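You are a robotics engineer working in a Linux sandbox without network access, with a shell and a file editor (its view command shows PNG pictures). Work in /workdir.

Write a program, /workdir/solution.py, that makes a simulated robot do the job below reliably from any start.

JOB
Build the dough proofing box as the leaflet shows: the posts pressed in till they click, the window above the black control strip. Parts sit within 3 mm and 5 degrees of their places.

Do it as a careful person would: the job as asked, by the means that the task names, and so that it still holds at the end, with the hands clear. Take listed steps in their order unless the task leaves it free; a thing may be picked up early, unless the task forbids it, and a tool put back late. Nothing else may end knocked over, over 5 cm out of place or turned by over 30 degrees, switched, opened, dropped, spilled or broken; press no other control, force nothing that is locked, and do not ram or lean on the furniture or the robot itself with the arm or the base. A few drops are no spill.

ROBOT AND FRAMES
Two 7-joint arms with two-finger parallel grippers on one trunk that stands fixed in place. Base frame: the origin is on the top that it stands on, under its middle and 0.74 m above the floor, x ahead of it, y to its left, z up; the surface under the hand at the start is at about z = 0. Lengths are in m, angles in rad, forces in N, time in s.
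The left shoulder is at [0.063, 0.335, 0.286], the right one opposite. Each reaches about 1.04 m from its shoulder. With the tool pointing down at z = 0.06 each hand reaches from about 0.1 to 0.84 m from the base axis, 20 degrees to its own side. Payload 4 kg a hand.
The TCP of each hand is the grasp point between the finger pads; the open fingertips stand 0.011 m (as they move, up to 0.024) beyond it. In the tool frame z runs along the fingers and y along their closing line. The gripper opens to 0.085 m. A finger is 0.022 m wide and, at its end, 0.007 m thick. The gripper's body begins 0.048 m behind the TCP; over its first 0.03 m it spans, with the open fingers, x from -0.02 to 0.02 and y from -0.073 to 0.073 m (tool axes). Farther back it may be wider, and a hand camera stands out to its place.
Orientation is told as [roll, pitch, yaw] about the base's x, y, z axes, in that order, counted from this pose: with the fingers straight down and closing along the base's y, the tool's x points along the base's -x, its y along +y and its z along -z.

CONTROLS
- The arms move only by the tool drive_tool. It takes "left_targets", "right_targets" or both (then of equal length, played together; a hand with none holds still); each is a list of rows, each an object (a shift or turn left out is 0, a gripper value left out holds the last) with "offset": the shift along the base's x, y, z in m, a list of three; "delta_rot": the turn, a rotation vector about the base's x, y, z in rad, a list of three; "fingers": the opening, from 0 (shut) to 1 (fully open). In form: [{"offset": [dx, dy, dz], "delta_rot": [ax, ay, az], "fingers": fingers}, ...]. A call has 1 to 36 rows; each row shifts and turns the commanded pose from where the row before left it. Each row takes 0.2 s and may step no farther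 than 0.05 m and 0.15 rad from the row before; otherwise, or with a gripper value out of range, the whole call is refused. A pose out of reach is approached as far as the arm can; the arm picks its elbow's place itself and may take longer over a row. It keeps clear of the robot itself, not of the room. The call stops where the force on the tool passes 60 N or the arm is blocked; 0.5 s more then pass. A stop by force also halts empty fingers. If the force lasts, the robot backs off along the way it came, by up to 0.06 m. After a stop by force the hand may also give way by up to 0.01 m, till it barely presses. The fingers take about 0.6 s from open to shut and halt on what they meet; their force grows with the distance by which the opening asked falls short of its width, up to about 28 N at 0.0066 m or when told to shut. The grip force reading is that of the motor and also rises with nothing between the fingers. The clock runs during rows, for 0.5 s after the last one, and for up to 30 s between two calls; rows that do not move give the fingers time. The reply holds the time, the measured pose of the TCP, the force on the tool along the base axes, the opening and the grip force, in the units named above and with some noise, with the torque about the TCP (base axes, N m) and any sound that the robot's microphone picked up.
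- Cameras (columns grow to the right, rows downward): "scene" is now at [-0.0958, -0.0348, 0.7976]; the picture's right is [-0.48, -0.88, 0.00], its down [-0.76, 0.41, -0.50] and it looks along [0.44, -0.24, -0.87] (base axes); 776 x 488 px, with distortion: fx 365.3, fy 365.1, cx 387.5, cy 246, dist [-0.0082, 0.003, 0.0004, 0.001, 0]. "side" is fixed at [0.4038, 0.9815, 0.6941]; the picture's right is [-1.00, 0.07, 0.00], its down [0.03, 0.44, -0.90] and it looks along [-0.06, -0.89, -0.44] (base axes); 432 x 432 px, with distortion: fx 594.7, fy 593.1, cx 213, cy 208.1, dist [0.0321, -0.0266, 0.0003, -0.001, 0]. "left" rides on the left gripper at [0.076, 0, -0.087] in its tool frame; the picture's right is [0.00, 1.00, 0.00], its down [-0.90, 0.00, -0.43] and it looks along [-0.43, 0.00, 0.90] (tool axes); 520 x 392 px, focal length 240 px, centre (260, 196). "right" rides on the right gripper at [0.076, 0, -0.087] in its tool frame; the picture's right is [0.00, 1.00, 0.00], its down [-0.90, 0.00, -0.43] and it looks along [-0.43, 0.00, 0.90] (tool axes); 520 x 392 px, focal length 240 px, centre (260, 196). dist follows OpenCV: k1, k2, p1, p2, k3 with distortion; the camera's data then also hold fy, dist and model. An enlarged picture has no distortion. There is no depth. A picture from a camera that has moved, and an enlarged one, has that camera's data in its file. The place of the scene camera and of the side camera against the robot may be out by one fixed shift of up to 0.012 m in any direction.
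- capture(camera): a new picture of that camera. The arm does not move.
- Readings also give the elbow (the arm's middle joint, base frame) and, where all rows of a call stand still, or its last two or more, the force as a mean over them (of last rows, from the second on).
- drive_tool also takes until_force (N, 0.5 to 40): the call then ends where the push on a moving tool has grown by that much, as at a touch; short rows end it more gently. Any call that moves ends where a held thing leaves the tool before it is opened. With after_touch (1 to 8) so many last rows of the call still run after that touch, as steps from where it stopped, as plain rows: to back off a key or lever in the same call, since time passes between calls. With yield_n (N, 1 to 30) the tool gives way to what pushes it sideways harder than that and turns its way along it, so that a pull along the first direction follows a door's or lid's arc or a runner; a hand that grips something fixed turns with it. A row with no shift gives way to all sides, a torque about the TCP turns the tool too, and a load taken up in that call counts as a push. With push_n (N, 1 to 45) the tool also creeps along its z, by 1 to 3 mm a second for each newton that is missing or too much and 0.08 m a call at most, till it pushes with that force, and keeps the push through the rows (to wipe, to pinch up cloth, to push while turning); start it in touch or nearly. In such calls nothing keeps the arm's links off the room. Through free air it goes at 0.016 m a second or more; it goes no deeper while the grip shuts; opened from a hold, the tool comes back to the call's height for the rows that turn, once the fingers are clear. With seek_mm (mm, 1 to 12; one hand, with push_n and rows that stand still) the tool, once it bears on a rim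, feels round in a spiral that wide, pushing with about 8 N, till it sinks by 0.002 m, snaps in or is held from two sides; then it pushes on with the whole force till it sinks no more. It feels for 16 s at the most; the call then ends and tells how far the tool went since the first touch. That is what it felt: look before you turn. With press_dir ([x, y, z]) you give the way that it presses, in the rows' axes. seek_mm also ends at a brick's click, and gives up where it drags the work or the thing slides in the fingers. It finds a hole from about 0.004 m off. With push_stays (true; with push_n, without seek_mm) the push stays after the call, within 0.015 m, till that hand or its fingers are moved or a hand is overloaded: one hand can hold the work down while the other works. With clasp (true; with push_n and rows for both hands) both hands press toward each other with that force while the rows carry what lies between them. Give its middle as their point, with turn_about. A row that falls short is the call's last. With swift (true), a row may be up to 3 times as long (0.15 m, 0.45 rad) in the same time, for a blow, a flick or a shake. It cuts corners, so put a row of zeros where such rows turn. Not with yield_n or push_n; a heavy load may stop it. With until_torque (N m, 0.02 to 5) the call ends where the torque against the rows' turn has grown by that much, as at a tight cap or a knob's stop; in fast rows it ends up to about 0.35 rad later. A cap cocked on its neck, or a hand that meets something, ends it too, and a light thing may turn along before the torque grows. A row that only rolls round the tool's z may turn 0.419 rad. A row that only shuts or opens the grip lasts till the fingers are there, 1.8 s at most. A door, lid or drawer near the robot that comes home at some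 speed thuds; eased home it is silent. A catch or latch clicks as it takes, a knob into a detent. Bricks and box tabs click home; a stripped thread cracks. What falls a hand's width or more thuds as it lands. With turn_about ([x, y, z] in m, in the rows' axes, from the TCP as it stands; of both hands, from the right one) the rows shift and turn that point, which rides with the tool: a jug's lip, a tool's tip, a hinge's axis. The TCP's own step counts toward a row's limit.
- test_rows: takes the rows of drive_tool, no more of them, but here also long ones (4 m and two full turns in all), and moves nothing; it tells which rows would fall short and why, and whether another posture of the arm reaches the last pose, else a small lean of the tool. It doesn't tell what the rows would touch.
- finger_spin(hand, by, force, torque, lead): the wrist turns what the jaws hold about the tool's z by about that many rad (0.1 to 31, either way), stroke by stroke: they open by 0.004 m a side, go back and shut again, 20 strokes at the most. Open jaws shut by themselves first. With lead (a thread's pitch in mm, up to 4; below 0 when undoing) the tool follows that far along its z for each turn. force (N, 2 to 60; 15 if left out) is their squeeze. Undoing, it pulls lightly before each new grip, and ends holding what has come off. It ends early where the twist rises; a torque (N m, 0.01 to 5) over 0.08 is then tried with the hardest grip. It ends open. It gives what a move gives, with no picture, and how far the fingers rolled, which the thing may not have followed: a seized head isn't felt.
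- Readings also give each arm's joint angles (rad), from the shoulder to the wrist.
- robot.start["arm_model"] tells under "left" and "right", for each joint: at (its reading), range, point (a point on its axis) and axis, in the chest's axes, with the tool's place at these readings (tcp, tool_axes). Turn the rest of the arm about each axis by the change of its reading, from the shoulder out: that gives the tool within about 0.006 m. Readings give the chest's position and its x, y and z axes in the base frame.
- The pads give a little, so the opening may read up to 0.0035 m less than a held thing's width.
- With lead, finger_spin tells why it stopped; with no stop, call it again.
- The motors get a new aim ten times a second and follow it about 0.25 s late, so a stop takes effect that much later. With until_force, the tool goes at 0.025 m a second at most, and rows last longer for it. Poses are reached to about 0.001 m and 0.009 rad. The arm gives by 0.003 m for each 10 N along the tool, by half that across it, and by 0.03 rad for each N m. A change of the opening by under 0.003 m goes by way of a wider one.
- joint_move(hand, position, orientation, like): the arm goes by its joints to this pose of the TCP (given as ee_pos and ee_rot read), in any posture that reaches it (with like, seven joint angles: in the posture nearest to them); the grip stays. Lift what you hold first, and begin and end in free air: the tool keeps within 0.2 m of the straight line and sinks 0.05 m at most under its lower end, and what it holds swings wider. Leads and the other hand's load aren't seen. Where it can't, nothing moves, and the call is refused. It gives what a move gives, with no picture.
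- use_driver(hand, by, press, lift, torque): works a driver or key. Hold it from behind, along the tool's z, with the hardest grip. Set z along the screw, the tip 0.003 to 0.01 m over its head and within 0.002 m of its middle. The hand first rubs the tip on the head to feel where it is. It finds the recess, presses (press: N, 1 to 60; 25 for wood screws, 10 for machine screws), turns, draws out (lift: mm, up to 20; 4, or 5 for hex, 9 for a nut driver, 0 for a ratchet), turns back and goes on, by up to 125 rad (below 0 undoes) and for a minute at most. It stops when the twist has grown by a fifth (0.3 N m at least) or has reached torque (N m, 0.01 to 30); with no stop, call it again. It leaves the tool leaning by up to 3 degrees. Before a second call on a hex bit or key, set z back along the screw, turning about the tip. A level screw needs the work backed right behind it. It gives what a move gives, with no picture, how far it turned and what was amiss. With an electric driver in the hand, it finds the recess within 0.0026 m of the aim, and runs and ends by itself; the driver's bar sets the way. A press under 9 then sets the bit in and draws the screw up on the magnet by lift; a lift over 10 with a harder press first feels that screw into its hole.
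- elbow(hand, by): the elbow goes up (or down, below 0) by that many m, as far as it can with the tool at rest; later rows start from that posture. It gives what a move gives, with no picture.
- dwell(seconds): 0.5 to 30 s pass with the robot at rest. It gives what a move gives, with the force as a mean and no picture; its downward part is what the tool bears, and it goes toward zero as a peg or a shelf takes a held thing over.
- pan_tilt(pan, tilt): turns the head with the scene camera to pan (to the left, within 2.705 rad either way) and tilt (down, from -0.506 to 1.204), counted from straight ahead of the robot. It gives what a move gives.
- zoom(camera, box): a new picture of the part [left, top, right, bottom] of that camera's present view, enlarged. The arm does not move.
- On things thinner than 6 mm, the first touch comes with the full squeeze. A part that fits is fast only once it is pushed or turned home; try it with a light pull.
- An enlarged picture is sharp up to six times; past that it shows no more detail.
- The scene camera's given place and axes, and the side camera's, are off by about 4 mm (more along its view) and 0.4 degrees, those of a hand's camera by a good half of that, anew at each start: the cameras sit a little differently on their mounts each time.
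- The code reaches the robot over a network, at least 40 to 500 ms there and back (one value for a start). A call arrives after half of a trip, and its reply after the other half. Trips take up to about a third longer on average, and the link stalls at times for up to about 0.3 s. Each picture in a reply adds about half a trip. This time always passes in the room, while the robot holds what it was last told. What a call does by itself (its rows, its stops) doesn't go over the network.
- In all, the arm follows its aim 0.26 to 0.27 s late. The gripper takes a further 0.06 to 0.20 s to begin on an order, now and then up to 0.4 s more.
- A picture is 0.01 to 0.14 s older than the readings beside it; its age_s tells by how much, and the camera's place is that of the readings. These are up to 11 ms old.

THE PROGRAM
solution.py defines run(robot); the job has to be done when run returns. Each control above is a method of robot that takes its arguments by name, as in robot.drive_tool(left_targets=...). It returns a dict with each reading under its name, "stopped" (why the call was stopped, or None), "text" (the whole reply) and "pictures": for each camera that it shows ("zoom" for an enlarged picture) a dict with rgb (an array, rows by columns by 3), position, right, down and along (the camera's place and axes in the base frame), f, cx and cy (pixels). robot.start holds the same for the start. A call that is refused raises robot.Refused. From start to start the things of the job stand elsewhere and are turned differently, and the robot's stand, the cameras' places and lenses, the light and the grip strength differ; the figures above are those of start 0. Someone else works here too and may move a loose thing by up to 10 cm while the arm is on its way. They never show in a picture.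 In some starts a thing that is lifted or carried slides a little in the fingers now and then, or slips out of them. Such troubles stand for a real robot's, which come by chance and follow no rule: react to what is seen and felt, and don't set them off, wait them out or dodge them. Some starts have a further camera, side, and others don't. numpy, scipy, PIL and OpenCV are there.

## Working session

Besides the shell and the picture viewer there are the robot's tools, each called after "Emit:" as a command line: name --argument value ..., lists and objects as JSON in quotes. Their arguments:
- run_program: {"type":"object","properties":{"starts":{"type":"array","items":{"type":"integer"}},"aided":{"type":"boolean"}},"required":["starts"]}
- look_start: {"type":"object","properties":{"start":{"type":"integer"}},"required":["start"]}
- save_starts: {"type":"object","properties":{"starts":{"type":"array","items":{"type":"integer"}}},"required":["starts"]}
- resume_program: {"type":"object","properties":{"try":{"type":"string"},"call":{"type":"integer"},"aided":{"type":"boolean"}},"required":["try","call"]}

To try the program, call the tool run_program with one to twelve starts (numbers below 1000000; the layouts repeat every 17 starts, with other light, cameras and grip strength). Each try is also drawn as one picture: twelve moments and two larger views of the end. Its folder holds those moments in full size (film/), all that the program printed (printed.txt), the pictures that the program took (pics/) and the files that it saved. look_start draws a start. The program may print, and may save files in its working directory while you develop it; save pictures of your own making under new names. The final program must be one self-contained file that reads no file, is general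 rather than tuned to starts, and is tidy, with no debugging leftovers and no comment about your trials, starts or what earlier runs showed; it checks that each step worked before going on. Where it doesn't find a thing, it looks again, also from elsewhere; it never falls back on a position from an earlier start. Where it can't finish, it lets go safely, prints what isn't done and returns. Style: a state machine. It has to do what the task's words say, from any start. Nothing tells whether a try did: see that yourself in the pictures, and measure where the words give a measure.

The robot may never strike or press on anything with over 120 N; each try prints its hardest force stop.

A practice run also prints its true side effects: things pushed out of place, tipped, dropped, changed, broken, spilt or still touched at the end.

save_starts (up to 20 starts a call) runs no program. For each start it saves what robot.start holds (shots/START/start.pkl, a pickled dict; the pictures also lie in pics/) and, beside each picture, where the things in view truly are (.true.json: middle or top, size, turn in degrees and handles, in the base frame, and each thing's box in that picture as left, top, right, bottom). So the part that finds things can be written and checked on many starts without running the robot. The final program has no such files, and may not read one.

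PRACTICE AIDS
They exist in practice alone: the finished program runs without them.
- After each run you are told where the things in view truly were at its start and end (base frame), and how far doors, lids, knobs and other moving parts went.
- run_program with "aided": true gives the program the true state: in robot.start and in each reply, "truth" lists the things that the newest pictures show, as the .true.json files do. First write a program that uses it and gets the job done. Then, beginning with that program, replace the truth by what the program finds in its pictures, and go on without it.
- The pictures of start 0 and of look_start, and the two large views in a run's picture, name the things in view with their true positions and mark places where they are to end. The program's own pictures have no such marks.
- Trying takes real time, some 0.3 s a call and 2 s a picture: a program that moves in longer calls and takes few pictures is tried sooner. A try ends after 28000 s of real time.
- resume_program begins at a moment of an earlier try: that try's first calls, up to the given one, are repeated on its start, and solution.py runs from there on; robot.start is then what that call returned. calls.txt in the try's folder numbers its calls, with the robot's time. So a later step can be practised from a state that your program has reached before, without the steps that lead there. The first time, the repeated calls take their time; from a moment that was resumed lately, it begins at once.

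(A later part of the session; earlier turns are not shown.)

View /workdir/tmp/a.png

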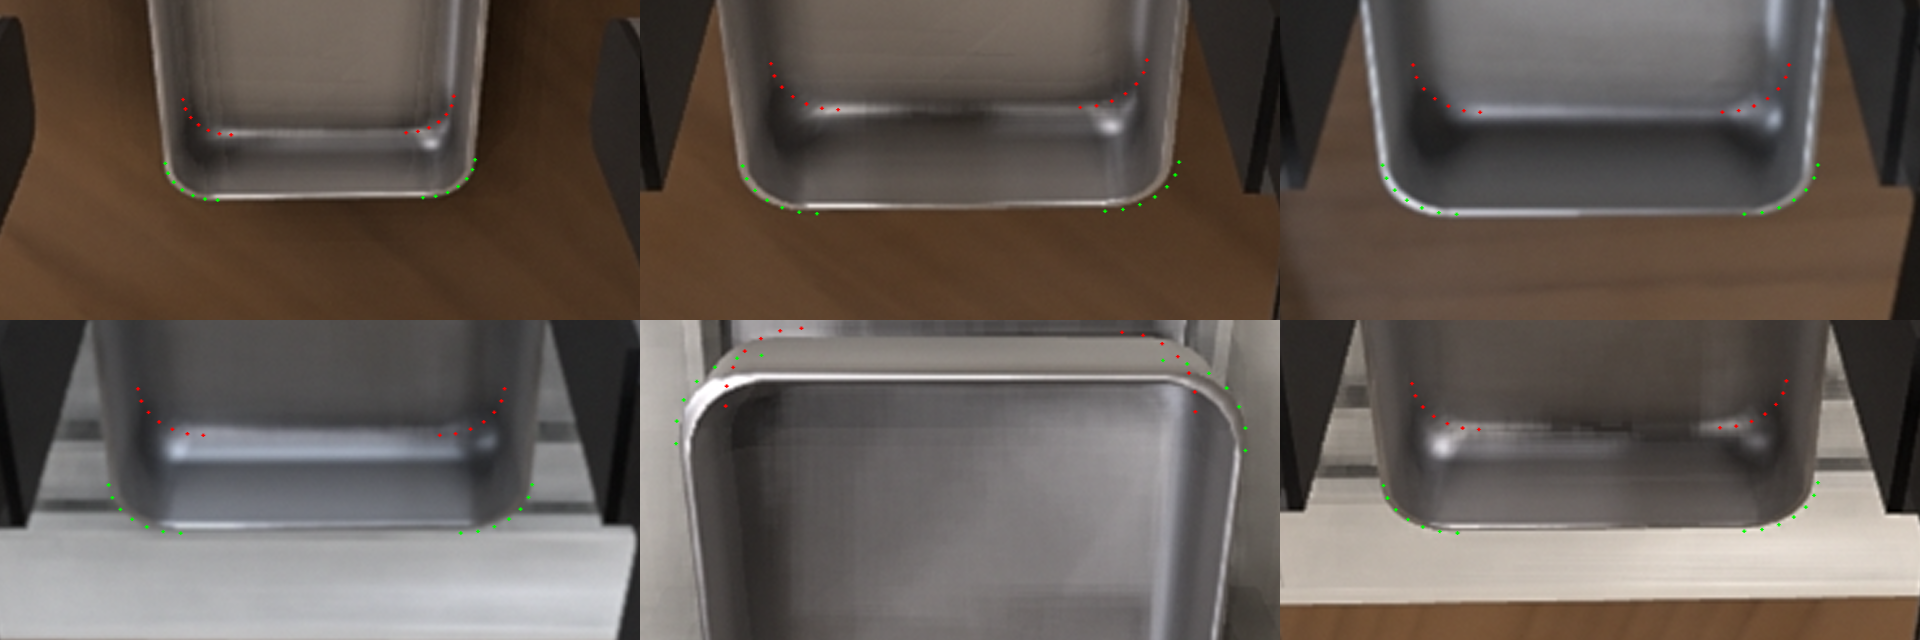

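```bash
cd /workdir && ls src tmp && cat build.sh && cat src/1_geometry.py src/2_vision.py
```

```text
src:
1_geometry.py
2_vision.py
3_things.py
4_arm.py
5_world.py
6_builder.py
debug.py

tmp:
a.png
b.png
ba.py
common.py
d13.py
dim.py
dls.py
e1.py
e2.py
e3.py
ed.py
fake.py
kin.py
lay.py
lg.sh
lib.py
m0.png
m1.png
m2.png
mm.py
mont.py
o1.txt
o2.txt
pk.py
pl.sh
rect.py
s0.png
s1.png
s10.png
s11.png
s12.png
s13.png
s14.png
s15.png
s16.png
s17.png
s18.png
s19.png
s2.png
s20.png
s21.png
s22.png
s23.png
s24.png
s25.png
s26.png
s27.png
s28.png
s29.png
s3.png
s30.png
s31.png
s32.png
s33.png
s4.png
s5.png
s6.png
s7.png
s8.png
s9.png
t.py
top.py
tsurvey.py
v.py
vis.py
#!/bin/bash
cd /workdir; cat src/[1-9]_*.py > solution.py; [ "$1" = clean ] || cat src/debug.py >> solution.py; python3 -c "import solution" && wc -l solution.py
"""Builds the dough proofing box in the leaflet's order.

Pan, rack, four posts, back panel, two side panels, window, lid. A state machine
(class Builder) takes each part through find, grip, carry, align, seat, release
and check. Poses are 4x4 matrices. A part's frame has its origin under its middle
and x along its long side; a hand's frame has x toward its camera and z up its wrist.
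"""
import contextlib
import itertools
from collections import namedtuple
from dataclasses import dataclass

import cv2
import numpy as np
from scipy.optimize import least_squares
from scipy.spatial.transform import Rotation

# ---------------------------------------------------------------- geometry


def wrap(angle, period=2 * np.pi):
    return (angle + period / 2) % period - period / 2


def unit(vectors):
    return vectors / np.maximum(np.linalg.norm(vectors, axis=-1, keepdims=True), 1e-12)


def frame(x=0.0, y=0.0, z=0.0, yaw=0.0, pitch=0.0):
    """The pose, or array of poses, with this place, heading and nose-down pitch."""
    x, y, z, yaw, pitch = np.broadcast_arrays(x, y, z, yaw, pitch)
    cy, sy, cp, sp = np.cos(yaw), np.sin(yaw), np.cos(pitch), np.sin(pitch)
    zero = np.zeros(x.shape)
    rows = [[cy * cp, -sy, cy * sp, x], [sy * cp, cy, sy * sp, y], [-sp, zero, cp, z], [zero, zero, zero, zero + 1]]
    return np.moveaxis(np.array(rows, float), (0, 1), (-2, -1))


def station(pose):
    """The inverse of frame: x, y, z, yaw and pitch of a pose, or of poses, whose y axis is level."""
    return np.stack([pose[..., 0, 3], pose[..., 1, 3], pose[..., 2, 3], np.arctan2(-pose[..., 0, 1], pose[..., 1, 1]),
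                     np.arctan2(-pose[..., 2, 0], pose[..., 2, 2])], -1)


def rigid(shift, turn=(0, 0, 0)):
    """The pose with this shift and rotation vector."""
    pose = np.eye(4)
    pose[:3, :3] = cv2.Rodrigues(np.array(turn, float))[0]
    pose[:3, 3] = shift
    return pose


def inverse(pose):
    return np.linalg.inv(pose)


def apply(pose, points):
    return np.asarray(points) @ pose[:3, :3].T + pose[:3, 3]


def raised(pose, height):
    return frame(z=height) @ pose


def gap(pose, other):
    """The distance between two poses and the angle between them."""
    turn = Rotation.from_matrix(pose[:3, :3] @ other[:3, :3].T).magnitude()
    return np.linalg.norm(pose[:3, 3] - other[:3, 3]), turn


def grid(*axes):
    """Every combination of the values given for each column."""
    columns = np.meshgrid(*[np.atleast_1d(axis) for axis in axes], indexing="ij")
    return np.stack(columns, -1).reshape(-1, len(axes)).astype(float)


def spread(half, count):
    return np.linspace(-half, half, count)


def both(value):
    return [-value, value]


Box = namedtuple("Box", "pose half")


def block(pose, size, pad=0.0):
    """The box of this size that stands on the pose's origin."""
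    return Box(pose @ frame(z=size[2] / 2), np.array(size) / 2 + pad)


def shell(box, spacing):
    """Points over the faces of a box."""
    points = grid(*[spread(half, 2 + int(2 * half / spacing)) for half in box.half])
    return apply(box.pose, points[(np.abs(points) > box.half - 1e-9).any(1)])


def distance(box, points):
    """How far the points are outside a box; negative inside it."""
    excess = np.abs(apply(inverse(box.pose), points)) - box.half
    return np.linalg.norm(np.maximum(excess, 0), axis=-1) + np.minimum(excess.max(-1), 0)


# ---------------------------------------------------------------- pictures

# Colour weights. On log colours they give contrasts that shade and exposure leave alone.
COOL = (-1, 0, 1)
GREEN = (-1, 1, 0)
YELLOW = (0, 1, -1)
LIGHT = (0, 1, 0)
BLUE = (0, 0, 1)

# One feature of a thing: its inner points exceed its outer points by `contrast` in `tint`.
# Where several points are stacked in one's place, the lowest value among them counts.
Cue = namedtuple("Cue", "tint contrast inner outer")
# Points on a thing's edges, with the direction along each edge, its outward side, the radius
# of its rounding and the tint in which the inside exceeds the outside (zero: any change).
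Edges = namedtuple("Edges", "point along outward radius tint")


class View:
    """A picture, its camera, and a mask of the places in it that are hidden."""

    def __init__(self, shot, mount):
        self.rgb = np.asarray(shot["rgb"], np.float32)
        self.focal = float(shot["f"])
        self.centre = np.array([shot["cx"], shot["cy"]], float)
        if shot.get("dist") is not None:
            ideal = np.array([[self.focal, 0, shot["cx"]], [0, self.focal, shot["cy"]], [0, 0, 1]])
            lens = ideal.copy()
            lens[1, 1] = shot["fy"]
            self.rgb = cv2.undistort(self.rgb, lens, np.array(shot["dist"], float), None, ideal)
        axes = np.array([shot["right"], shot["down"], shot["along"]], float).T
        self.nominal = rigid(shot["position"], Rotation.from_matrix(axes).as_rotvec())
        self.hidden = np.zeros(self.rgb.shape[:2], np.uint8)
        self.remount(mount)

    def remount(self, mount):
        """Corrects the camera's pose by a shift and a turn in its own axes."""
        pose = self.nominal @ rigid(mount[:3], mount[3:])
        self.eye, self.to_camera = pose[:3, 3], inverse(pose)

    def project(self, points):
        local = apply(self.to_camera, points)
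        return local[..., :2] / np.maximum(local[..., 2:], 1e-3) * self.focal + self.centre

    def scale(self, points):
        """Pixels per metre at the points."""
        return self.focal / np.maximum(apply(self.to_camera, points)[..., 2], 1e-3)

    def hide(self, boxes):
        for box in boxes:
            points = shell(box, 0.02)
            points = points[apply(self.to_camera, points)[:, 2] > 0.005]
            if len(points) > 2:
                pixels = np.clip(self.project(points), -30000, 30000).astype(np.int32)
                cv2.fillConvexPoly(self.hidden, cv2.convexHull(pixels), 1)
        return self

    def without(self, boxes):
        """A copy in which the boxes are hidden too."""
        other = View.__new__(View)
        other.__dict__.update(self.__dict__, hidden=self.hidden.copy())
        return other.hide(boxes)

    def layer(self, tint, blur):
        """The log-colour picture in one tint, not a number where hidden."""
        image = np.log(self.rgb + 8) @ np.array(tint, np.float32)
        image = cv2.GaussianBlur(image, (0, 0), max(blur, 0.5))
        image[self.hidden > 0] = np.nan
        return image


def sample(image, pixels):
    """The image at the pixels, not a number outside it."""
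    flat = (pixels.reshape(-1, 2) - 0.5).astype(np.float32)
    padded = np.concatenate([flat, np.zeros((-len(flat) % 1024, 2), np.float32)]).reshape(-1, 1024, 2)
    values = cv2.remap(image, np.clip(padded, -9, 9999), None, cv2.INTER_LINEAR, borderValue=(np.nan,) * 3)
    return values.reshape(-1, *image.shape[2:])[:len(flat)].reshape(pixels.shape[:-1] + image.shape[2:])


def match(view, cues, layers, places, unseen, stride=1):
    """How well the cues fit, from below 0 to 1, at each place (x, y, z, yaw)."""
    turn, shift = view.to_camera[:3, :3].astype(np.float32), view.to_camera[:3, 3].astype(np.float32)
    places = places.astype(np.float32)
    origin = (places[:, :3] @ turn.T + shift)[:, None]
    cos, sin = np.cos(places[:, 3:]), np.sin(places[:, 3:])
    axes = np.stack([cos * turn[:, 0] + sin * turn[:, 1], cos * turn[:, 1] - sin * turn[:, 0],
                     np.broadcast_to(turn[:, 2], (len(places), 3))], 1)

    def look_up(image, points):
        points = points[::stride].astype(np.float32)
        local = origin + points.reshape(-1, 3) @ axes
        pixels = local[..., :2] * (view.focal / np.maximum(local[..., 2:], 1e-3)) + view.centre.astype(np.float32)
        return sample(image, pixels).reshape(len(places), len(points), -1).min(-1)

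    scores = []
    for cue in cues:
        image = layers[cue.tint]
        step = (look_up(image, cue.inner) - look_up(image, cue.outer)) / cue.contrast
        scores.append(np.where(np.isnan(step), unseen, np.clip(step, -0.5, 1)).mean(1))
    return (np.mean(scores, 0) + np.min(scores, 0)) / 2


def search(view, model, places, step, turn, unseen=0.3, rounds=2):
    """The best pose and its score, among the places (x, y, z, yaw) and close around the best of them.

    model(margin) gives the cues with their points that far from the thing's edges.
    step and turn tell how far the places lie apart.
    """
    scale = np.median(view.scale(places[::1 + len(places) // 500, :3]))
    for remaining in range(rounds, -1, -1):
        cues = model(max(step, 1.5 / scale))
        layers = {tint: view.layer(tint, 0.35 * step * scale) for tint in {cue.tint for cue in cues}}
        if len(places) > 5000:
            rough = np.concatenate([match(view, cues, layers, part, unseen, stride=5)
                                    for part in np.array_split(places, 1 + len(places) // 20000)])
            places = places[np.argsort(-rough)[:4000]]
        scores = match(view, cues, layers, places, unseen)
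        if not remaining:
            break
        step, turn = step / 2, turn / 2
        nearby = grid(spread(2 * step, 5), spread(2 * step, 5), 0, spread(2 * turn, 5))
        places = (places[np.argsort(-scores)[:16], None] + nearby).reshape(-1, 4)
    return frame(*places[np.argmax(scores)]), float(scores.max())


def stacked(points, shifts):
    return points[:, None] + np.array(shifts, float)


def outline(half_x, half_y, heights, margin, count=7):
    """Pairs of points just inside and just outside a block that spans these heights."""
    def ring(offset):
        return stacked(np.concatenate([grid(spread(0.8 * half_x, count), both(half_y + offset), 0),
                                       grid(both(half_x + offset), spread(0.75 * half_y, count - 2), 0)]),
                       grid(0, 0, heights))
    return ring(-margin), ring(margin)


def edge(start, end, outward, tint=(0, 0, 0), radius=0.0, spacing=0.005):
    start, end = np.array(start, float), np.array(end, float)
    count = max(2, int(np.linalg.norm(end - start) / spacing))
    points = start + np.outer((np.arange(count) + 0.5) / count, end - start)
    return Edges(points, *[np.tile(np.array(value, float), (count, 1))
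                           for value in (unit(end - start), outward, [radius], tint)])


def silhouette(low, high, eye, tint, trim=0.002, radius=0.0, spacing=0.005, keep=lambda outward: True):
    """The edges that outline the box from low to high, as the eye sees it."""
    bounds = np.array([low, high], float)
    facing = np.array([eye < bounds[0], eye > bounds[1]])
    edges = []
    for axis, first, second in itertools.product(range(3), (0, 1), (0, 1)):
        across = [(axis + 1) % 3, (axis + 2) % 3]
        outward = np.zeros(3)
        outward[across] = 2 * first - 1, 2 * second - 1
        if facing[first, across[0]] != facing[second, across[1]] and keep(outward):
            ends = bounds + np.outer([trim, -trim], np.eye(3)[axis])
            ends[:, across] = bounds[[first, second], across] - radius * outward[across]
            if ends[1, axis] > ends[0, axis]:
                edges.append(edge(*ends, outward, tint, radius, spacing))
    return edges


def moved(model, offset):
    """The edge model of a part that lies at this offset."""
    turn = offset[:3, :3].T
    return lambda eye: [line._replace(point=apply(offset, line.point), along=line.along @ turn, outward=line.outward @ turn)
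                        for line in model(apply(inverse(offset), eye))]


def joined(*models):
    return lambda eye: [line for model in models for line in model(eye)]


def screened(points, eye, boxes):
    """Which of the points the boxes screen from the eye."""
    hit = np.zeros(len(points), bool)
    for box in boxes:
        start, end = apply(inverse(box.pose), points), apply(inverse(box.pose), eye)
        bounds = (np.array([-box.half, box.half])[:, None] - start) / (end - start + 1e-12)
        hit |= np.maximum(bounds.min(0).max(1), 0) < np.minimum(bounds.max(0).min(1), 1)
    return hit


def trace(view, model, pose, reach, screens):
    """Finds a thing's edges within reach of where its pose puts them.

    Gives the edge points in the thing's frame, the pixels found for them, the edges' normals
    in the picture, and how many points were in view.
    """
    eye = apply(inverse(pose), view.eye)
    edges = Edges(*map(np.concatenate, zip(*model(eye))))
    side = unit(np.cross(edges.along, edges.point - eye))
    side *= np.sign((side * edges.outward).sum(1, keepdims=True))
    local = edges.point + edges.radius * side
    points = apply(pose, local)
    pixels = view.project(points)
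    along = unit(view.project(apply(pose, local + 1e-4 * edges.along)) - pixels)
    normal = along[:, ::-1] * [1, -1]
    normal *= np.sign((normal * (view.project(apply(pose, local + 1e-4 * side)) - pixels)).sum(1, keepdims=True))

    span = np.clip(reach * view.scale(points), 2, 40)[:, None]
    offsets = np.arange(-np.ceil(span.max()) - 2, np.ceil(span.max()) + 2.1, 0.5)
    probes = (pixels[:, None, None] + offsets[:, None] * normal[:, None, None]
              + spread(2.5, 5)[:, None, None] * along[:, None, None])
    profile = sample(np.where(view.hidden[..., None] > 0, np.float32(np.nan), view.rgb), probes).mean(1)
    change, offsets = profile[:, :-4] - profile[:, 4:], offsets[2:-2]
    level = (profile[:, :-4] + profile[:, 4:]).mean(-1) / 2 + 40
    strength = np.where(edges.tint.any(1, keepdims=True), (change * edges.tint[:, None]).sum(-1),
                        np.linalg.norm(change, axis=-1) / 1.7)
    visible = ~np.isnan(strength[:, np.abs(offsets) <= 2]).any(1) & ~screened(points, view.eye, screens)
    strength, level = np.nan_to_num(strength), np.nan_to_num(level, nan=1)
    peaks = (strength >= np.roll(strength, 1, 1)) & (strength >= np.roll(strength, -1, 1)) & (np.abs(offsets) <= span)
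    merit = np.where(peaks, np.minimum(strength / level, 0.4), 0) * (1 - 0.6 * (offsets / span) ** 2)
    best = merit.argmax(1)
    rows = np.arange(len(best))
    weight = np.maximum(strength - 0.5 * strength[rows, best, None], 0) * (np.abs(offsets - offsets[best, None]) <= 2)
    found = pixels + normal * ((weight @ offsets) / np.maximum(weight.sum(1), 1e-6))[:, None]
    good = visible & (merit[rows, best] > 0.035)
    return local[good], found[good], normal[good], int(visible.sum())


Fit = namedtuple("Fit", "pose values support count")


def fit(views, model, pose_of, prior, reaches, screens=()):
    """Adjusts the values that pose_of(values, view) turns into a pose till the model's edges lie on the pictures'.

    prior tells how far each value is expected to be from zero. support is the share
    of the edge points in view that were met; count is their number.
    """
    prior = np.array(prior, float)
    values = np.zeros(len(prior))
    for reach in reaches:
        traces = [trace(view, model, pose_of(values, view), reach, screens) for view in views]
        scales = [view.scale(apply(pose_of(values, view), local)) for view, (local, *_) in zip(views, traces)]

        def misses(trial):
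            return np.concatenate([((view.project(apply(pose_of(trial, view), local)) - found) * normal).sum(1) / scale
                                   for view, (local, found, normal, _), scale in zip(views, traces, scales)])

        def cost(trial):
            error = misses(trial) / (reach / 4)
            return np.concatenate([np.sign(error) * np.sqrt(np.log1p(error ** 2)), 0.5 * trial / prior])

        values = least_squares(cost, values, x_scale=prior, max_nfev=20).x
    count = int((np.abs(misses(values)) < reaches[-1] / 2).sum())
    return Fit(pose_of(values, views[0]), values, count / max(1, sum(t[3] for t in traces)), count)
```

```bash
cd /workdir && cat src/3_things.py src/4_arm.py
```

```text
# ---------------------------------------------------------------- the things, and how they look

BASE_SIZE = (0.2242, 0.1742, 0.039)
BASE_TOP = 0.034
SOCKET_X, SOCKET_Y, SOCKET_HALF, SOCKET_FLOOR = 0.095, 0.070, 0.0103, 0.014
STRIP_HALF, STRIP_Y = 0.0745, -0.0795
POST_SIZE = (0.02, 0.02, 0.135)
POST_TOP = SOCKET_FLOOR + POST_SIZE[2]
PANEL_HEIGHT, PANEL_THICKNESS, LONG_PANEL, SHORT_PANEL = 0.1145, 0.004, 0.179, 0.129
PAN_SIZE = (0.095, 0.056, 0.016)
RACK_SIZE = (0.152, 0.106, 0.030)
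SLATS, SLAT_HALF, SLAT_FOOT = (-0.047, -0.0157, 0.0157, 0.047), 0.006, 0.021
LID_SIZE = (0.223, 0.173, 0.038)
LID_TOP = 0.0108
POST_STAND_SIZE = (0.21, 0.06, 0.026)
PANEL_STAND_SIZE = (0.14, 0.164, 0.03)
SLOT_FLOOR = 0.008
POST_SLOTS = (-0.0825, -0.0275, 0.0275, 0.0825)
PANEL_SLOTS = (-0.063, -0.021, 0.021, 0.063)
LEAFLET_WIDTH, LEAFLET_LENGTH, LEAFLET_SLOPE = 0.42, 0.3, 1.085
TABLE_DEPTH = 0.8
WARM = (1, 0, -1)


def table_cues(margin):
    """The table's right, back and front edges, counted from its back right corner."""
    right = grid(np.linspace(-0.76, -0.04, 20), 0, 0)
    back = grid(0, np.linspace(0.04, 1.3, 25), 0)
    front = back - [TABLE_DEPTH, 0, 0]
    return [Cue(WARM, 0.2, points + np.multiply(inward, margin), points - np.multiply(inward, margin))
            for points, inward in ((right, (0, 1, 0)), (back, (-1, 0, 0)), (front, (1, 0, 0)))]


def leaflet_board(pose):
    """The frame of a leaflet's sloping board: x across it, y up it."""
    return pose @ rigid((0, 0, 0), (LEAFLET_SLOPE, 0, 0))


def leaflet_cues(margin):
    board = leaflet_board(np.eye(4))

    def foot(offset):
        return apply(board, grid(spread(0.19, 12), -offset, 0))

    def sides(offset, low, high):
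        return apply(board, grid(both(LEAFLET_WIDTH / 2 + offset), np.linspace(low, high, 6), 0))

    def head(offset):
        return apply(board, grid(spread(0.19, 8), LEAFLET_LENGTH + offset, 0))

    return [Cue(COOL, 0.35, foot(-margin), foot(margin)),
            Cue(BLUE, 0.4, sides(-margin, 0.015, 0.13), sides(margin, 0.015, 0.13)),
            Cue(BLUE, 0.15, np.concatenate([sides(-margin, 0.15, 0.28), head(-margin)]),
                np.concatenate([sides(margin, 0.15, 0.28), head(margin)]))]


def base_cues(margin):
    sockets = grid(both(SOCKET_X), both(SOCKET_Y), BASE_TOP)
    beside = np.concatenate([sockets * [1, 0.6, 1], sockets * [0.65, 1, 1]])
    return [Cue(COOL, 0.35, *outline(BASE_SIZE[0] / 2, BASE_SIZE[1] / 2, (0, BASE_TOP), margin)),
            Cue(LIGHT, 0.35, beside, np.tile(sockets, (2, 1)))]


def corner_cues(margin):
    """The tops of the four posts on the base."""
    tops = [post + grid(both(0.006), both(0.006), 0) for post in grid(both(SOCKET_X), both(SOCKET_Y), POST_TOP)]
    around = grid(both(0.006 + margin), both(0.006 + margin), 0)
    return [Cue(GREEN, 0.3, np.concatenate(tops), np.concatenate([stacked(top, around) for top in tops]))]


def strip_cues(margin):
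    strip = grid(spread(0.06, 9), (STRIP_Y - BASE_SIZE[1] / 2) / 2, BASE_TOP)
    return [Cue(LIGHT, 1.0, strip * [1, -1, 1], strip)]


def lid_cues(margin):
    around = grid(both(0.035), both(0.035), LID_TOP)
    knob = grid(both(0.005), both(0.005), LID_SIZE[2] - 0.004)
    return [Cue(COOL, 0.35, *outline(LID_SIZE[0] / 2, LID_SIZE[1] / 2, LID_TOP, margin)),
            Cue(GREEN, 0.25, knob, around)]


def pan_cues(margin):
    inner, outer = outline(PAN_SIZE[0] / 2, PAN_SIZE[1] / 2, (0.004, PAN_SIZE[2]), margin)
    return [Cue(COOL, 0.35, inner[side], outer[side]) for side in (slice(0, 14, 2), slice(1, 14, 2), slice(14, 24))]


def rack_cues(margin):
    along, top = spread(0.05, 5), RACK_SIZE[2]
    slats = grid(along, SLATS, top)
    ends = grid(both(1), SLATS, 1)
    half = RACK_SIZE[0] / 2
    return [Cue(LIGHT, 0.35, slats, slats + [0, 0.0157, 0]), Cue(LIGHT, 0.35, slats, slats - [0, 0.0157, 0]),
            Cue(LIGHT, 0.35, ends * [half - margin, 1, top], stacked(ends * [half + margin, 1, top], grid(0, 0, (0, -top)))),
            Cue(YELLOW, 0.06, slats, slats * [1, 0, 0] + np.sign(slats) * [0, 0.09, 0])]


def post_stand_cues(slots):
    """The stand with posts in these slots."""
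    def model(margin):
        posts = grid(slots, 0, np.linspace(0.04, 0.135, 6))
        half = np.array(POST_STAND_SIZE) / 2
        return [Cue(GREEN, 0.35, posts, stacked(posts, [(0.0275, 0, 0), (-0.0275, 0, 0), (0, 0.03, 0), (0, -0.03, 0)])),
                Cue(LIGHT, 0.25, *outline(half[0], half[1], POST_STAND_SIZE[2], margin))]
    return model


def panel_stand_cues(panels):
    """The stand with white panels, given as (slot, length), in it."""
    def model(margin):
        top = SLOT_FLOOR + PANEL_HEIGHT
        cues = [Cue(LIGHT, 0.15, *outline(PANEL_STAND_SIZE[0] / 2, PANEL_STAND_SIZE[1] / 2, SLOT_FLOOR, margin))]
        for slot, length in panels:
            rim = grid(spread(length / 2 - margin, 8), slot, top)
            face = grid(both(length / 2 - margin), slot, np.linspace(0.07, top - 0.005, 3))
            cues.append(Cue(BLUE, 0.15, np.concatenate([rim, rim, face]),
                            np.concatenate([rim + [0, 0.013, 0], rim - [0, 0.013, 0],
                                            face + np.sign(face) * [2 * margin, 0, 0]])))
        return cues
    return model


def upper(outward):
    return outward[2] > 0


def top_edges(size, tint, trim=0.004, radius=0.0):
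    """The upper edges that outline a block of this size."""
    high = np.array(size) * [0.5, 0.5, 1]
    return lambda eye: silhouette(high * [-1, -1, 0], high, eye, tint, trim, radius, keep=upper)


def base_edges(eye):
    """The base's upper outline, the black strip's inner edge and the near rims of the sockets."""
    high = np.array([BASE_SIZE[0] / 2, BASE_SIZE[1] / 2, BASE_TOP])
    edges = silhouette(high * [-1, -1, 0], high, eye, BLUE, 0.006, 0.003, keep=lambda out: out[2] > 0 and out[1] >= 0)
    edges.append(edge((-0.07, STRIP_Y, BASE_TOP), (0.07, STRIP_Y, BASE_TOP), (0, -1, 0), LIGHT))
    for socket in grid(both(SOCKET_X), both(SOCKET_Y), BASE_TOP):
        for side in np.array([(1, 0, 0), (-1, 0, 0), (0, 1, 0), (0, -1, 0)]):
            if (eye - socket) @ side > SOCKET_HALF:
                middle, along = socket + SOCKET_HALF * side, 0.008 * np.cross(side, (0, 0, 1))
                edges.append(edge(middle - along, middle + along, -side, LIGHT, spacing=0.003))
    return edges


def rack_edges(eye):
    half, top = RACK_SIZE[0] / 2, RACK_SIZE[2]
    return [line for y in SLATS
            for line in silhouette((-half, y - SLAT_HALF, SLAT_FOOT), (half, y + SLAT_HALF, top), eye,
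                                   (0.7, 0.5, -1.2), spacing=0.0027, keep=lambda out: out[2] > 0 or out[1] == 0)]


def post_edges(eye):
    high = np.array(POST_SIZE) * [0.5, 0.5, 1]
    return silhouette(high * [-1, -1, 0], high, eye, (-1, 0, 0), spacing=0.002)


def panel_edges(length):
    high = np.array([length / 2, PANEL_THICKNESS / 2, PANEL_HEIGHT])
    return lambda eye: silhouette(high * [-1, -1, 0], high, eye, (0, 0, 0), trim=0.005, spacing=0.003)


@dataclass(frozen=True, eq=False)
class Kind:
    """How a kind of part is gripped and seated. Heights are those of the part's foot."""
    size: tuple
    edges: object
    grip_height: float          # of the TCP above the foot
    width: float                # opening that holds it
    gape: float                 # opening that passes over it
    headings: int               # evenly spaced turns of the hand that can grip it
    symmetry: int               # evenly spaced turns at which it fits its seat
    offsets: tuple              # where along it the fingers may grip
    look_height: float          # how far above the grip the hand stands to see it whole
    entry: float                # height over the table at which it starts to enter its seat


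PAN = Kind(PAN_SIZE, top_edges(PAN_SIZE, (0, 0, 0), trim=0.012), 0.026, 0.056, 0.078, 2, 2, (0, -0.02, 0.02), 0.12, 0.039)
RACK = Kind(RACK_SIZE, rack_edges, 0.040, 0.0435, 0.056, 2, 2, (0, -0.02, 0.02), 0.15, 0.039)
POST = Kind(POST_SIZE, post_edges, 0.125, 0.02, 0.04, 4, 4, (0,), 0.12, BASE_TOP)
LONG, SHORT = (Kind((length, PANEL_THICKNESS, PANEL_HEIGHT), panel_edges(length), 0.106, PANEL_THICKNESS, 0.032,
                    2, 2, (0, -0.015, 0.015), 0.13, POST_TOP) for length in (LONG_PANEL, SHORT_PANEL))
LID = Kind(LID_SIZE, top_edges((*LID_SIZE[:2], LID_TOP), BLUE, radius=0.001), 0.040, 0.029, 0.064, 12, 2, (0,), 0.2, POST_TOP)
LID_SEAT = POST_TOP - 0.006


@dataclass(eq=False)
class Part:
    """A part lies at `offset` in the frame of its `holder`: itself, a stand, the base or a hand."""
    name: str
    kind: Kind
    seats: list
    holder: str
    offset: np.ndarray
    tries: int = 0


def parts_in_order():
    """The parts in the order of the leaflet's steps, each with the seats that suit it in the base's frame."""
    def loose(name, kind, height):
        return Part(name, kind, [frame(z=height)], name, np.eye(4))

    def panel(name, kind, slot, *seats):
        return Part(name, kind, [frame(x, y, BASE_TOP, yaw) for x, y, yaw in seats],
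                    "panel stand", frame(0, PANEL_SLOTS[slot], SLOT_FLOOR))

    sockets = list(frame(*grid(both(SOCKET_X), both(SOCKET_Y), SOCKET_FLOOR).T))
    sides = [(x, 0, np.pi / 2) for x in both(SOCKET_X)]
    return [loose("pan", PAN, BASE_TOP), loose("rack", RACK, BASE_TOP),
            *[Part(f"post {number}", POST, sockets, "post stand", frame(x, 0, SLOT_FLOOR))
              for number, x in enumerate(POST_SLOTS[::-1], 1)],
            panel("back panel", LONG, 3, (0, SOCKET_Y, 0)),
            panel("side panel 1", SHORT, 2, *sides), panel("side panel 2", SHORT, 1, *sides),
            panel("window", LONG, 0, (0, -SOCKET_Y, 0)),
            loose("lid", LID, LID_SEAT)]


# ---------------------------------------------------------------- the robot's shape

TOOL_TO_HAND = np.diag([1.0, -1.0, -1.0])
FULL_OPENING = 0.085
CAMERA = np.array([0.0757, 0, 0.087])
MAST = [Box(frame(0.02, 0, 0.05), np.array([0.07, 0.045, 0.06])),
        Box(frame(-0.06, 0, 0.45, 0, -0.15), np.array([0.05, 0.035, 0.4]))]


def rod(start, end, radius):
    """The box around the line from start to end."""
    z = unit(end - start)
    x = unit(np.cross(z, np.eye(3)[np.argmin(np.abs(z))]))
    pose = np.eye(4)
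    pose[:3] = np.column_stack([x, np.cross(z, x), z, (start + end) / 2])
    return Box(pose, np.array([radius, radius, np.linalg.norm(end - start) / 2 + radius]))


def hand_boxes(pose, opening):
    """The gripper's fingers, links and palm, and its camera last."""
    boxes = []
    for side in both(1):
        pad = side * (opening / 2 + 0.005)
        boxes.append(Box(pose @ frame(0, pad, 0.002), np.array([0.012, 0.006, 0.026])))
        boxes.append(Box(pose @ frame(0, pad + side * 0.008, 0.03), np.array([0.021, 0.012, 0.022])))
        boxes.append(Box(pose @ frame(0, side * (opening / 4 + 0.036), 0.055), np.array([0.021, 0.022, 0.028])))
    boxes.append(Box(pose @ frame(0, 0, 0.1), np.array([0.033, 0.045, 0.042])))
    boxes.append(Box(pose @ frame(0.07, 0, 0.12), np.array([0.04, 0.045, 0.05])))
    return boxes


class Chain:
    """An arm's kinematics, for many sets of joint angles at once."""

    def __init__(self, model, chest):
        self.rest = np.array(model["at"])
        self.range = np.array(model["range"])
        self.axes = unit(np.array(model["axis"]) @ chest[:3, :3].T)
        self.points = apply(chest, model["point"])
        self.hand = np.eye(4)
        self.hand[:3, :3] = Rotation.from_matrix(np.array(model["tool_axes"]).T).as_matrix() @ TOOL_TO_HAND
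        self.hand[:3, 3] = model["tcp"]
        self.hand = chest @ self.hand
        self.cross = np.cross(np.eye(3), self.axes[:, None])

    def forward(self, angles):
        """The hand's poses, and a point and the axis of each joint."""
        pose = np.tile(np.eye(4), (len(angles), 1, 1))
        points, axes = [], []
        for change, point, axis, cross in zip((angles - self.rest).T[:, :, None, None], self.points, self.axes, self.cross):
            points.append(pose[:, :3, :3] @ point + pose[:, :3, 3])
            axes.append(pose[:, :3, :3] @ axis)
            joint = np.tile(np.eye(4), (len(angles), 1, 1))
            joint[:, :3, :3] += np.sin(change) * cross + (1 - np.cos(change)) * (cross @ cross)
            joint[:, :3, 3] = point - joint[:, :3, :3] @ point
            pose = pose @ joint
        return pose @ self.hand, np.stack(points, 1), np.stack(axes, 1)

    def follow(self, angles, paths, swivel=True):
        """Follows paths of stations with the least joint motion, as the arm's own control does.

        Gives the joint angles and the joints' points along each path, and its worst miss.
        """
        targets = frame(*np.moveaxis(paths, -1, 0))
        angles = np.broadcast_to(angles, (len(paths), 7))
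        hand, points, axes = self.forward(angles)
        trail, worst = [], np.zeros(len(paths))

        def error(target):
            turn = np.cross(hand[:, :3, :3], target[:, :3, :3], axis=1).sum(2) / 2
            return np.concatenate([target[:, :3, 3] - hand[:, :3, 3], turn], 1)

        for target in np.moveaxis(targets, 1, 0):
            for _ in range(2):
                jacobian = np.concatenate([np.cross(axes, hand[:, None, :3, 3] - points), axes], 2)
                jacobian[:, 2] *= swivel
                normal = jacobian.transpose(0, 2, 1) @ jacobian + 1e-4 * np.eye(6)
                change = (jacobian @ np.linalg.solve(normal, error(target)[..., None]))[..., 0]
                angles = np.clip(angles + np.clip(change, -0.5, 0.5), *self.range.T)
                hand, points, axes = self.forward(angles)
            worst = np.maximum(worst, np.linalg.norm(error(target) * [1, 1, 1, 0.2, 0.2, 0.2], axis=1))
            trail.append((angles, points))
        return *(np.stack(values, 1) for values in zip(*trail)), worst

    def upright(self, stations):
        """The joint angles that reach each station with the elbow straight up and the wrist least twisted."""
        azimuth = np.arctan2(*(stations[:, :2] - self.points[0, :2]).T[::-1])
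        angles = np.tile([0, 0.3, 0, 1.7, 0, np.pi - 2, 0], (len(stations), 1))
        angles[:, 0] = azimuth * np.sign(self.axes[0, 2])
        start, end = station(self.forward(angles)[0]), stations.copy()
        end[:, 3] = start[:, 3] + wrap(end[:, 3] - start[:, 3])
        return self.follow(angles, between(start, end, 12), swivel=False)[0][:, -1]

    def strain(self, angles):
        """A cost that grows as joints near their limits along each path."""
        low = (angles - self.range[:, 0]) / [0.5, 0.3, 0.5, 0.55, 0.5, 0.3, 0.5]
        high = (self.range[:, 1] - angles) / [0.5, 0.3, 0.5, 0.17, 0.5, 0.3, 0.5]
        room = np.minimum(low, high).min(1)
        return np.where(room.min(1) < 0.15, np.inf, 5 * (np.maximum(1 - room, 0) ** 2).sum(1))

    def boxes(self, angles):
        """The column, upper arm, forearm and wrist."""
        hand, points, _ = (value[0] for value in self.forward(np.array([angles])))
        ends = [points[0] * [1, 1, 0], points[1], points[3], points[5], apply(hand, [0, 0, 0.17])]
        return [rod(start, end, 0.05) for start, end in zip(ends, ends[1:])]


# Balls (x, y, z, radius) that enclose a hand, in its frame.
HAND_BALLS = np.array([(0, -0.035, -0.003, 0.018), (0, 0.035, -0.003, 0.018), (0, -0.047, 0.05, 0.028),
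                       (0, 0.047, 0.05, 0.028), (0, 0, 0.1, 0.045), (0.085, 0, 0.1, 0.03), (0, 0, 0.165, 0.047),
                       (0.05, -0.022, 0.155, 0.028), (0.05, 0.022, 0.155, 0.028), (0, 0, 0.24, 0.048)])
ROW_STEP, ROW_TURN, MOST_ROWS = 0.044, 0.135, 36
LIFTS = (0, 0.025, 0.05, 0.09, 0.13, 0.17, 0.22)


class Trouble(Exception):
    """A step can't be carried out."""


def rows_needed(start, end):
    """How many full rows lie between two stations."""
    change = end - start
    return np.maximum(np.linalg.norm(change[..., :3], axis=-1) / ROW_STEP, np.linalg.norm(change[..., 3:], axis=-1) / ROW_TURN)


def between(start, end, count):
    """Evenly spaced stations after each start, up to its end."""
    return start[..., None, :] + (end - start)[..., None, :] * np.linspace(0, 1, count + 1)[1:, None]


def eased(leg, pace):
    """Stations along a leg, one a row, that speed up from its start and slow down to its end."""
    marks = np.concatenate([[0], np.cumsum(rows_needed(leg[:-1], leg[1:]))]) / pace
    count = int(np.ceil(marks[-1] + 2)) if marks[-1] > 0.6 else 1
    speed = np.minimum(np.minimum(np.arange(1, count + 1), np.arange(count, 0, -1)) / 3, 1)
    return np.column_stack([np.interp(np.cumsum(speed) / speed.sum() * marks[-1], marks, column) for column in leg.T])


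class Link:
    """The robot's controls, its latest readings and the sounds it has heard."""

    def __init__(self, robot):
        self.robot, self.readings, self.sounds = robot, robot.start, ""

    def call(self, control, **arguments):
        try:
            reply = getattr(self.robot, control)(**arguments)
        except self.robot.Refused as refusal:
            raise Trouble(f"{control} was refused: {refusal}") from refusal
        if "left_ee_pos" in reply:
            self.readings = reply
        self.sounds += f" {reply.get('heard', '')}"
        return reply


class Arm:
    """One arm: its readings, the cost of its postures and its moves. A station is (x, y, z, yaw, pitch)."""

    def __init__(self, link, side):
        self.link, self.side = link, side
        self.outward = 1 if side == "left" else -1
        chest = np.eye(4)
        chest[:3] = np.column_stack([*link.readings["chest axes"], link.readings["chest position"]])
        self.chain = Chain(link.readings["arm_model"][side], chest)
        self.shoulder = self.chain.points[0, :2]

    def reading(self, name):
        return self.link.readings[f"{self.side}_{name}"]

    @property
    def pose(self):
        return rigid(self.reading("ee_pos"), Rotation.from_euler("xyz", self.reading("ee_rot")).as_rotvec()) @ frame(yaw=np.pi)

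    @property
    def angles(self):
        return np.array(self.reading("joint angles"))

    def links(self):
        return self.chain.boxes(self.angles)

    def gripper(self):
        return hand_boxes(self.pose, self.reading("opening"))

    def body(self):
        return self.links() + self.gripper()[-4:]

    def clearance(self, paths, joints, boxes, load=()):
        """How close the arm, and the points of its load, come to the boxes along each path."""
        balls = np.concatenate([HAND_BALLS, np.column_stack([np.reshape(load, (-1, 3)), np.zeros(len(load))])])
        poses = frame(*np.moveaxis(paths, -1, 0))
        centres = balls[:, :3] @ poses[..., :3, :3].swapaxes(-1, -2) + poses[..., None, :3, 3]
        elbow, wrist = joints[:, :, 3:4], joints[:, :, 5:6]
        forearm = elbow + (wrist - elbow) * np.linspace(0, 1, 4)[:, None]
        centres = np.concatenate([centres, forearm], 2).reshape(len(paths), -1, 3)
        radii = np.tile(np.concatenate([balls[:, 3], [0.06, 0.05, 0.05, 0.055]]), paths.shape[1])
        return np.min([(distance(box, centres) - radii).min(1) for box in boxes], 0)

    def rate(self, stations, boxes, rise):
        """The cost of coming down on each station from that far above; infinite where the arm can't."""
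        high = stations + [0, 0, rise, 0, 0]
        paths = np.concatenate([high[:, None], between(high, stations, 4)], 1)
        angles, joints, miss = self.chain.follow(self.chain.upright(high), paths)
        room = self.clearance(paths, joints, boxes)
        cost = self.chain.strain(angles) + 6 * np.maximum(1 - room / 0.04, 0) ** 2 + 0.1 * angles[:, -1, 6] ** 2
        return np.where((miss > 0.003) | (room < 0), np.inf, cost)

    def relax(self, boxes):
        """Brings an elbow that has drifted to the side back up, if the joints' way there is clear."""
        goal = self.chain.upright(station(self.pose)[None])
        hands, joints, _ = self.chain.forward(between(self.angles, goal[0], 8))
        drifted = abs(self.angles[2]) > 0.45 and np.isfinite(self.chain.strain(goal[None])[0])
        if drifted and self.clearance(station(hands)[None], joints[None], boxes)[0] > 0.02:
            with contextlib.suppress(Trouble):
                self.link.call("joint_move", hand=self.side, position=self.reading("ee_pos"),
                               orientation=self.reading("ee_rot"), like=goal[0].tolist())

    def route(self, goal, fixed, loose, load, lowest):
        """Three legs to the goal: up, round the shoulder and down, clear of the fixed and over the loose boxes."""
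        ends = np.array([station(self.pose), goal])
        radial = ends[:, :2] - self.shoulder
        polar = np.column_stack([np.linalg.norm(radial, axis=1), np.arctan2(radial[:, 1], radial[:, 0]), ends[:, 2:]])
        turn = wrap(goal[3] - ends[0, 3])
        hump = np.sin(np.linspace(0, np.pi, 21))
        best = (np.inf, None)
        for bulges in ((0,), (-0.24, -0.16, -0.08, 0.08, 0.16)):
            options = grid((turn, turn - np.copysign(2 * np.pi, turn)), lowest + np.array(LIFTS), bulges)
            tops = np.tile(polar, (len(options), 1, 1))
            tops[:, :, 2] = np.maximum(tops[:, :, 2], options[:, 1:2])
            tops[:, 1, 3] = ends[0, 3] + options[:, 0]
            sweep = np.concatenate([tops[:, :1], between(tops[:, 0], tops[:, 1], 20)], 1)
            radius, azimuth = sweep[..., 0] + options[:, 2:] * hump, sweep[..., 1]
            sweep[..., :2] = self.shoulder + radius[..., None] * np.stack([np.cos(azimuth), np.sin(azimuth)], -1)
            last = sweep[:, -1].copy()
            last[:, 2] = goal[2]
            paths = np.concatenate([between(ends[0], sweep[:, 0], 4), sweep[:, 1:], between(sweep[:, -1], last, 4)], 1)
            angles, joints, miss = self.chain.follow(self.angles, paths)
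            level = slice(3, 24)
            room = np.minimum(self.clearance(paths, joints, fixed),
                              self.clearance(paths[:, level], joints[:, level], fixed + loose, load))
            penalty = 40 * np.maximum(1 - room / 0.03, 0) ** 2 + 2 * np.minimum(self.chain.strain(angles), 20)
            penalty += 8 * np.maximum(np.abs(angles[:, -1, 2]) - 0.8, 0)
            cost = np.where((miss > 0.01) | (room < -0.01), np.inf,
                            penalty + 2 * angles[:, -1, 6] ** 2 + rows_needed(paths[:, :-1], paths[:, 1:]).sum(1))
            index = np.argmin(cost)
            if cost[index] < best[0]:
                best = (cost[index], [sweep[index, :1], sweep[index, 1:], last[index, None]])
                if penalty[index] < 2:
                    break
        if best[1] is None:
            raise Trouble(f"the {self.side} arm has no clear way")
        return best[1]

    def drive(self, legs, pace=1.0, fingers=None, **options):
        """Moves along legs of stations, counted from the measured pose. Gives why it stopped, or None."""
        poses, last = [self.pose], station(self.pose)
        for leg in legs:
            leg = np.vstack([last, leg])
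            leg[:, 3] = np.unwrap(leg[:, 3])
            if rows_needed(leg[:-1], leg[1:]).sum() > 0.02 or len(legs) == 1:
                poses += list(frame(*eased(leg, pace).T))
                last = leg[-1]
        rows = [{"offset": (new[:3, 3] - old[:3, 3]).tolist(),
                 "delta_rot": Rotation.from_matrix(new[:3, :3] @ old[:3, :3].T).as_rotvec().tolist()}
                for old, new in zip(poses, poses[1:] + poses[-1:])]
        if fingers is not None:
            rows[0]["fingers"] = min(fingers / FULL_OPENING, 1.0)
        for first in range(0, len(rows), MOST_ROWS):
            reply = self.link.call("drive_tool", **{f"{self.side}_targets": rows[first:first + MOST_ROWS]}, **options)
            if reply["stopped"]:
                return reply["stopped"]
        return None

    def move(self, pose, **options):
        return self.drive([station(pose)], **options)

    def settle(self, pose):
        """Takes out what the play in the joints has left between the hand and this pose."""
        for _ in range(3):
            shift, turn = gap(self.pose, pose)
            if (shift < 0.0004 and turn < 0.003) or self.move(pose):
                break

    def set_fingers(self, opening):
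        self.link.call("drive_tool", **{f"{self.side}_targets": [{"fingers": min(opening / FULL_OPENING, 1.0)}]})
```

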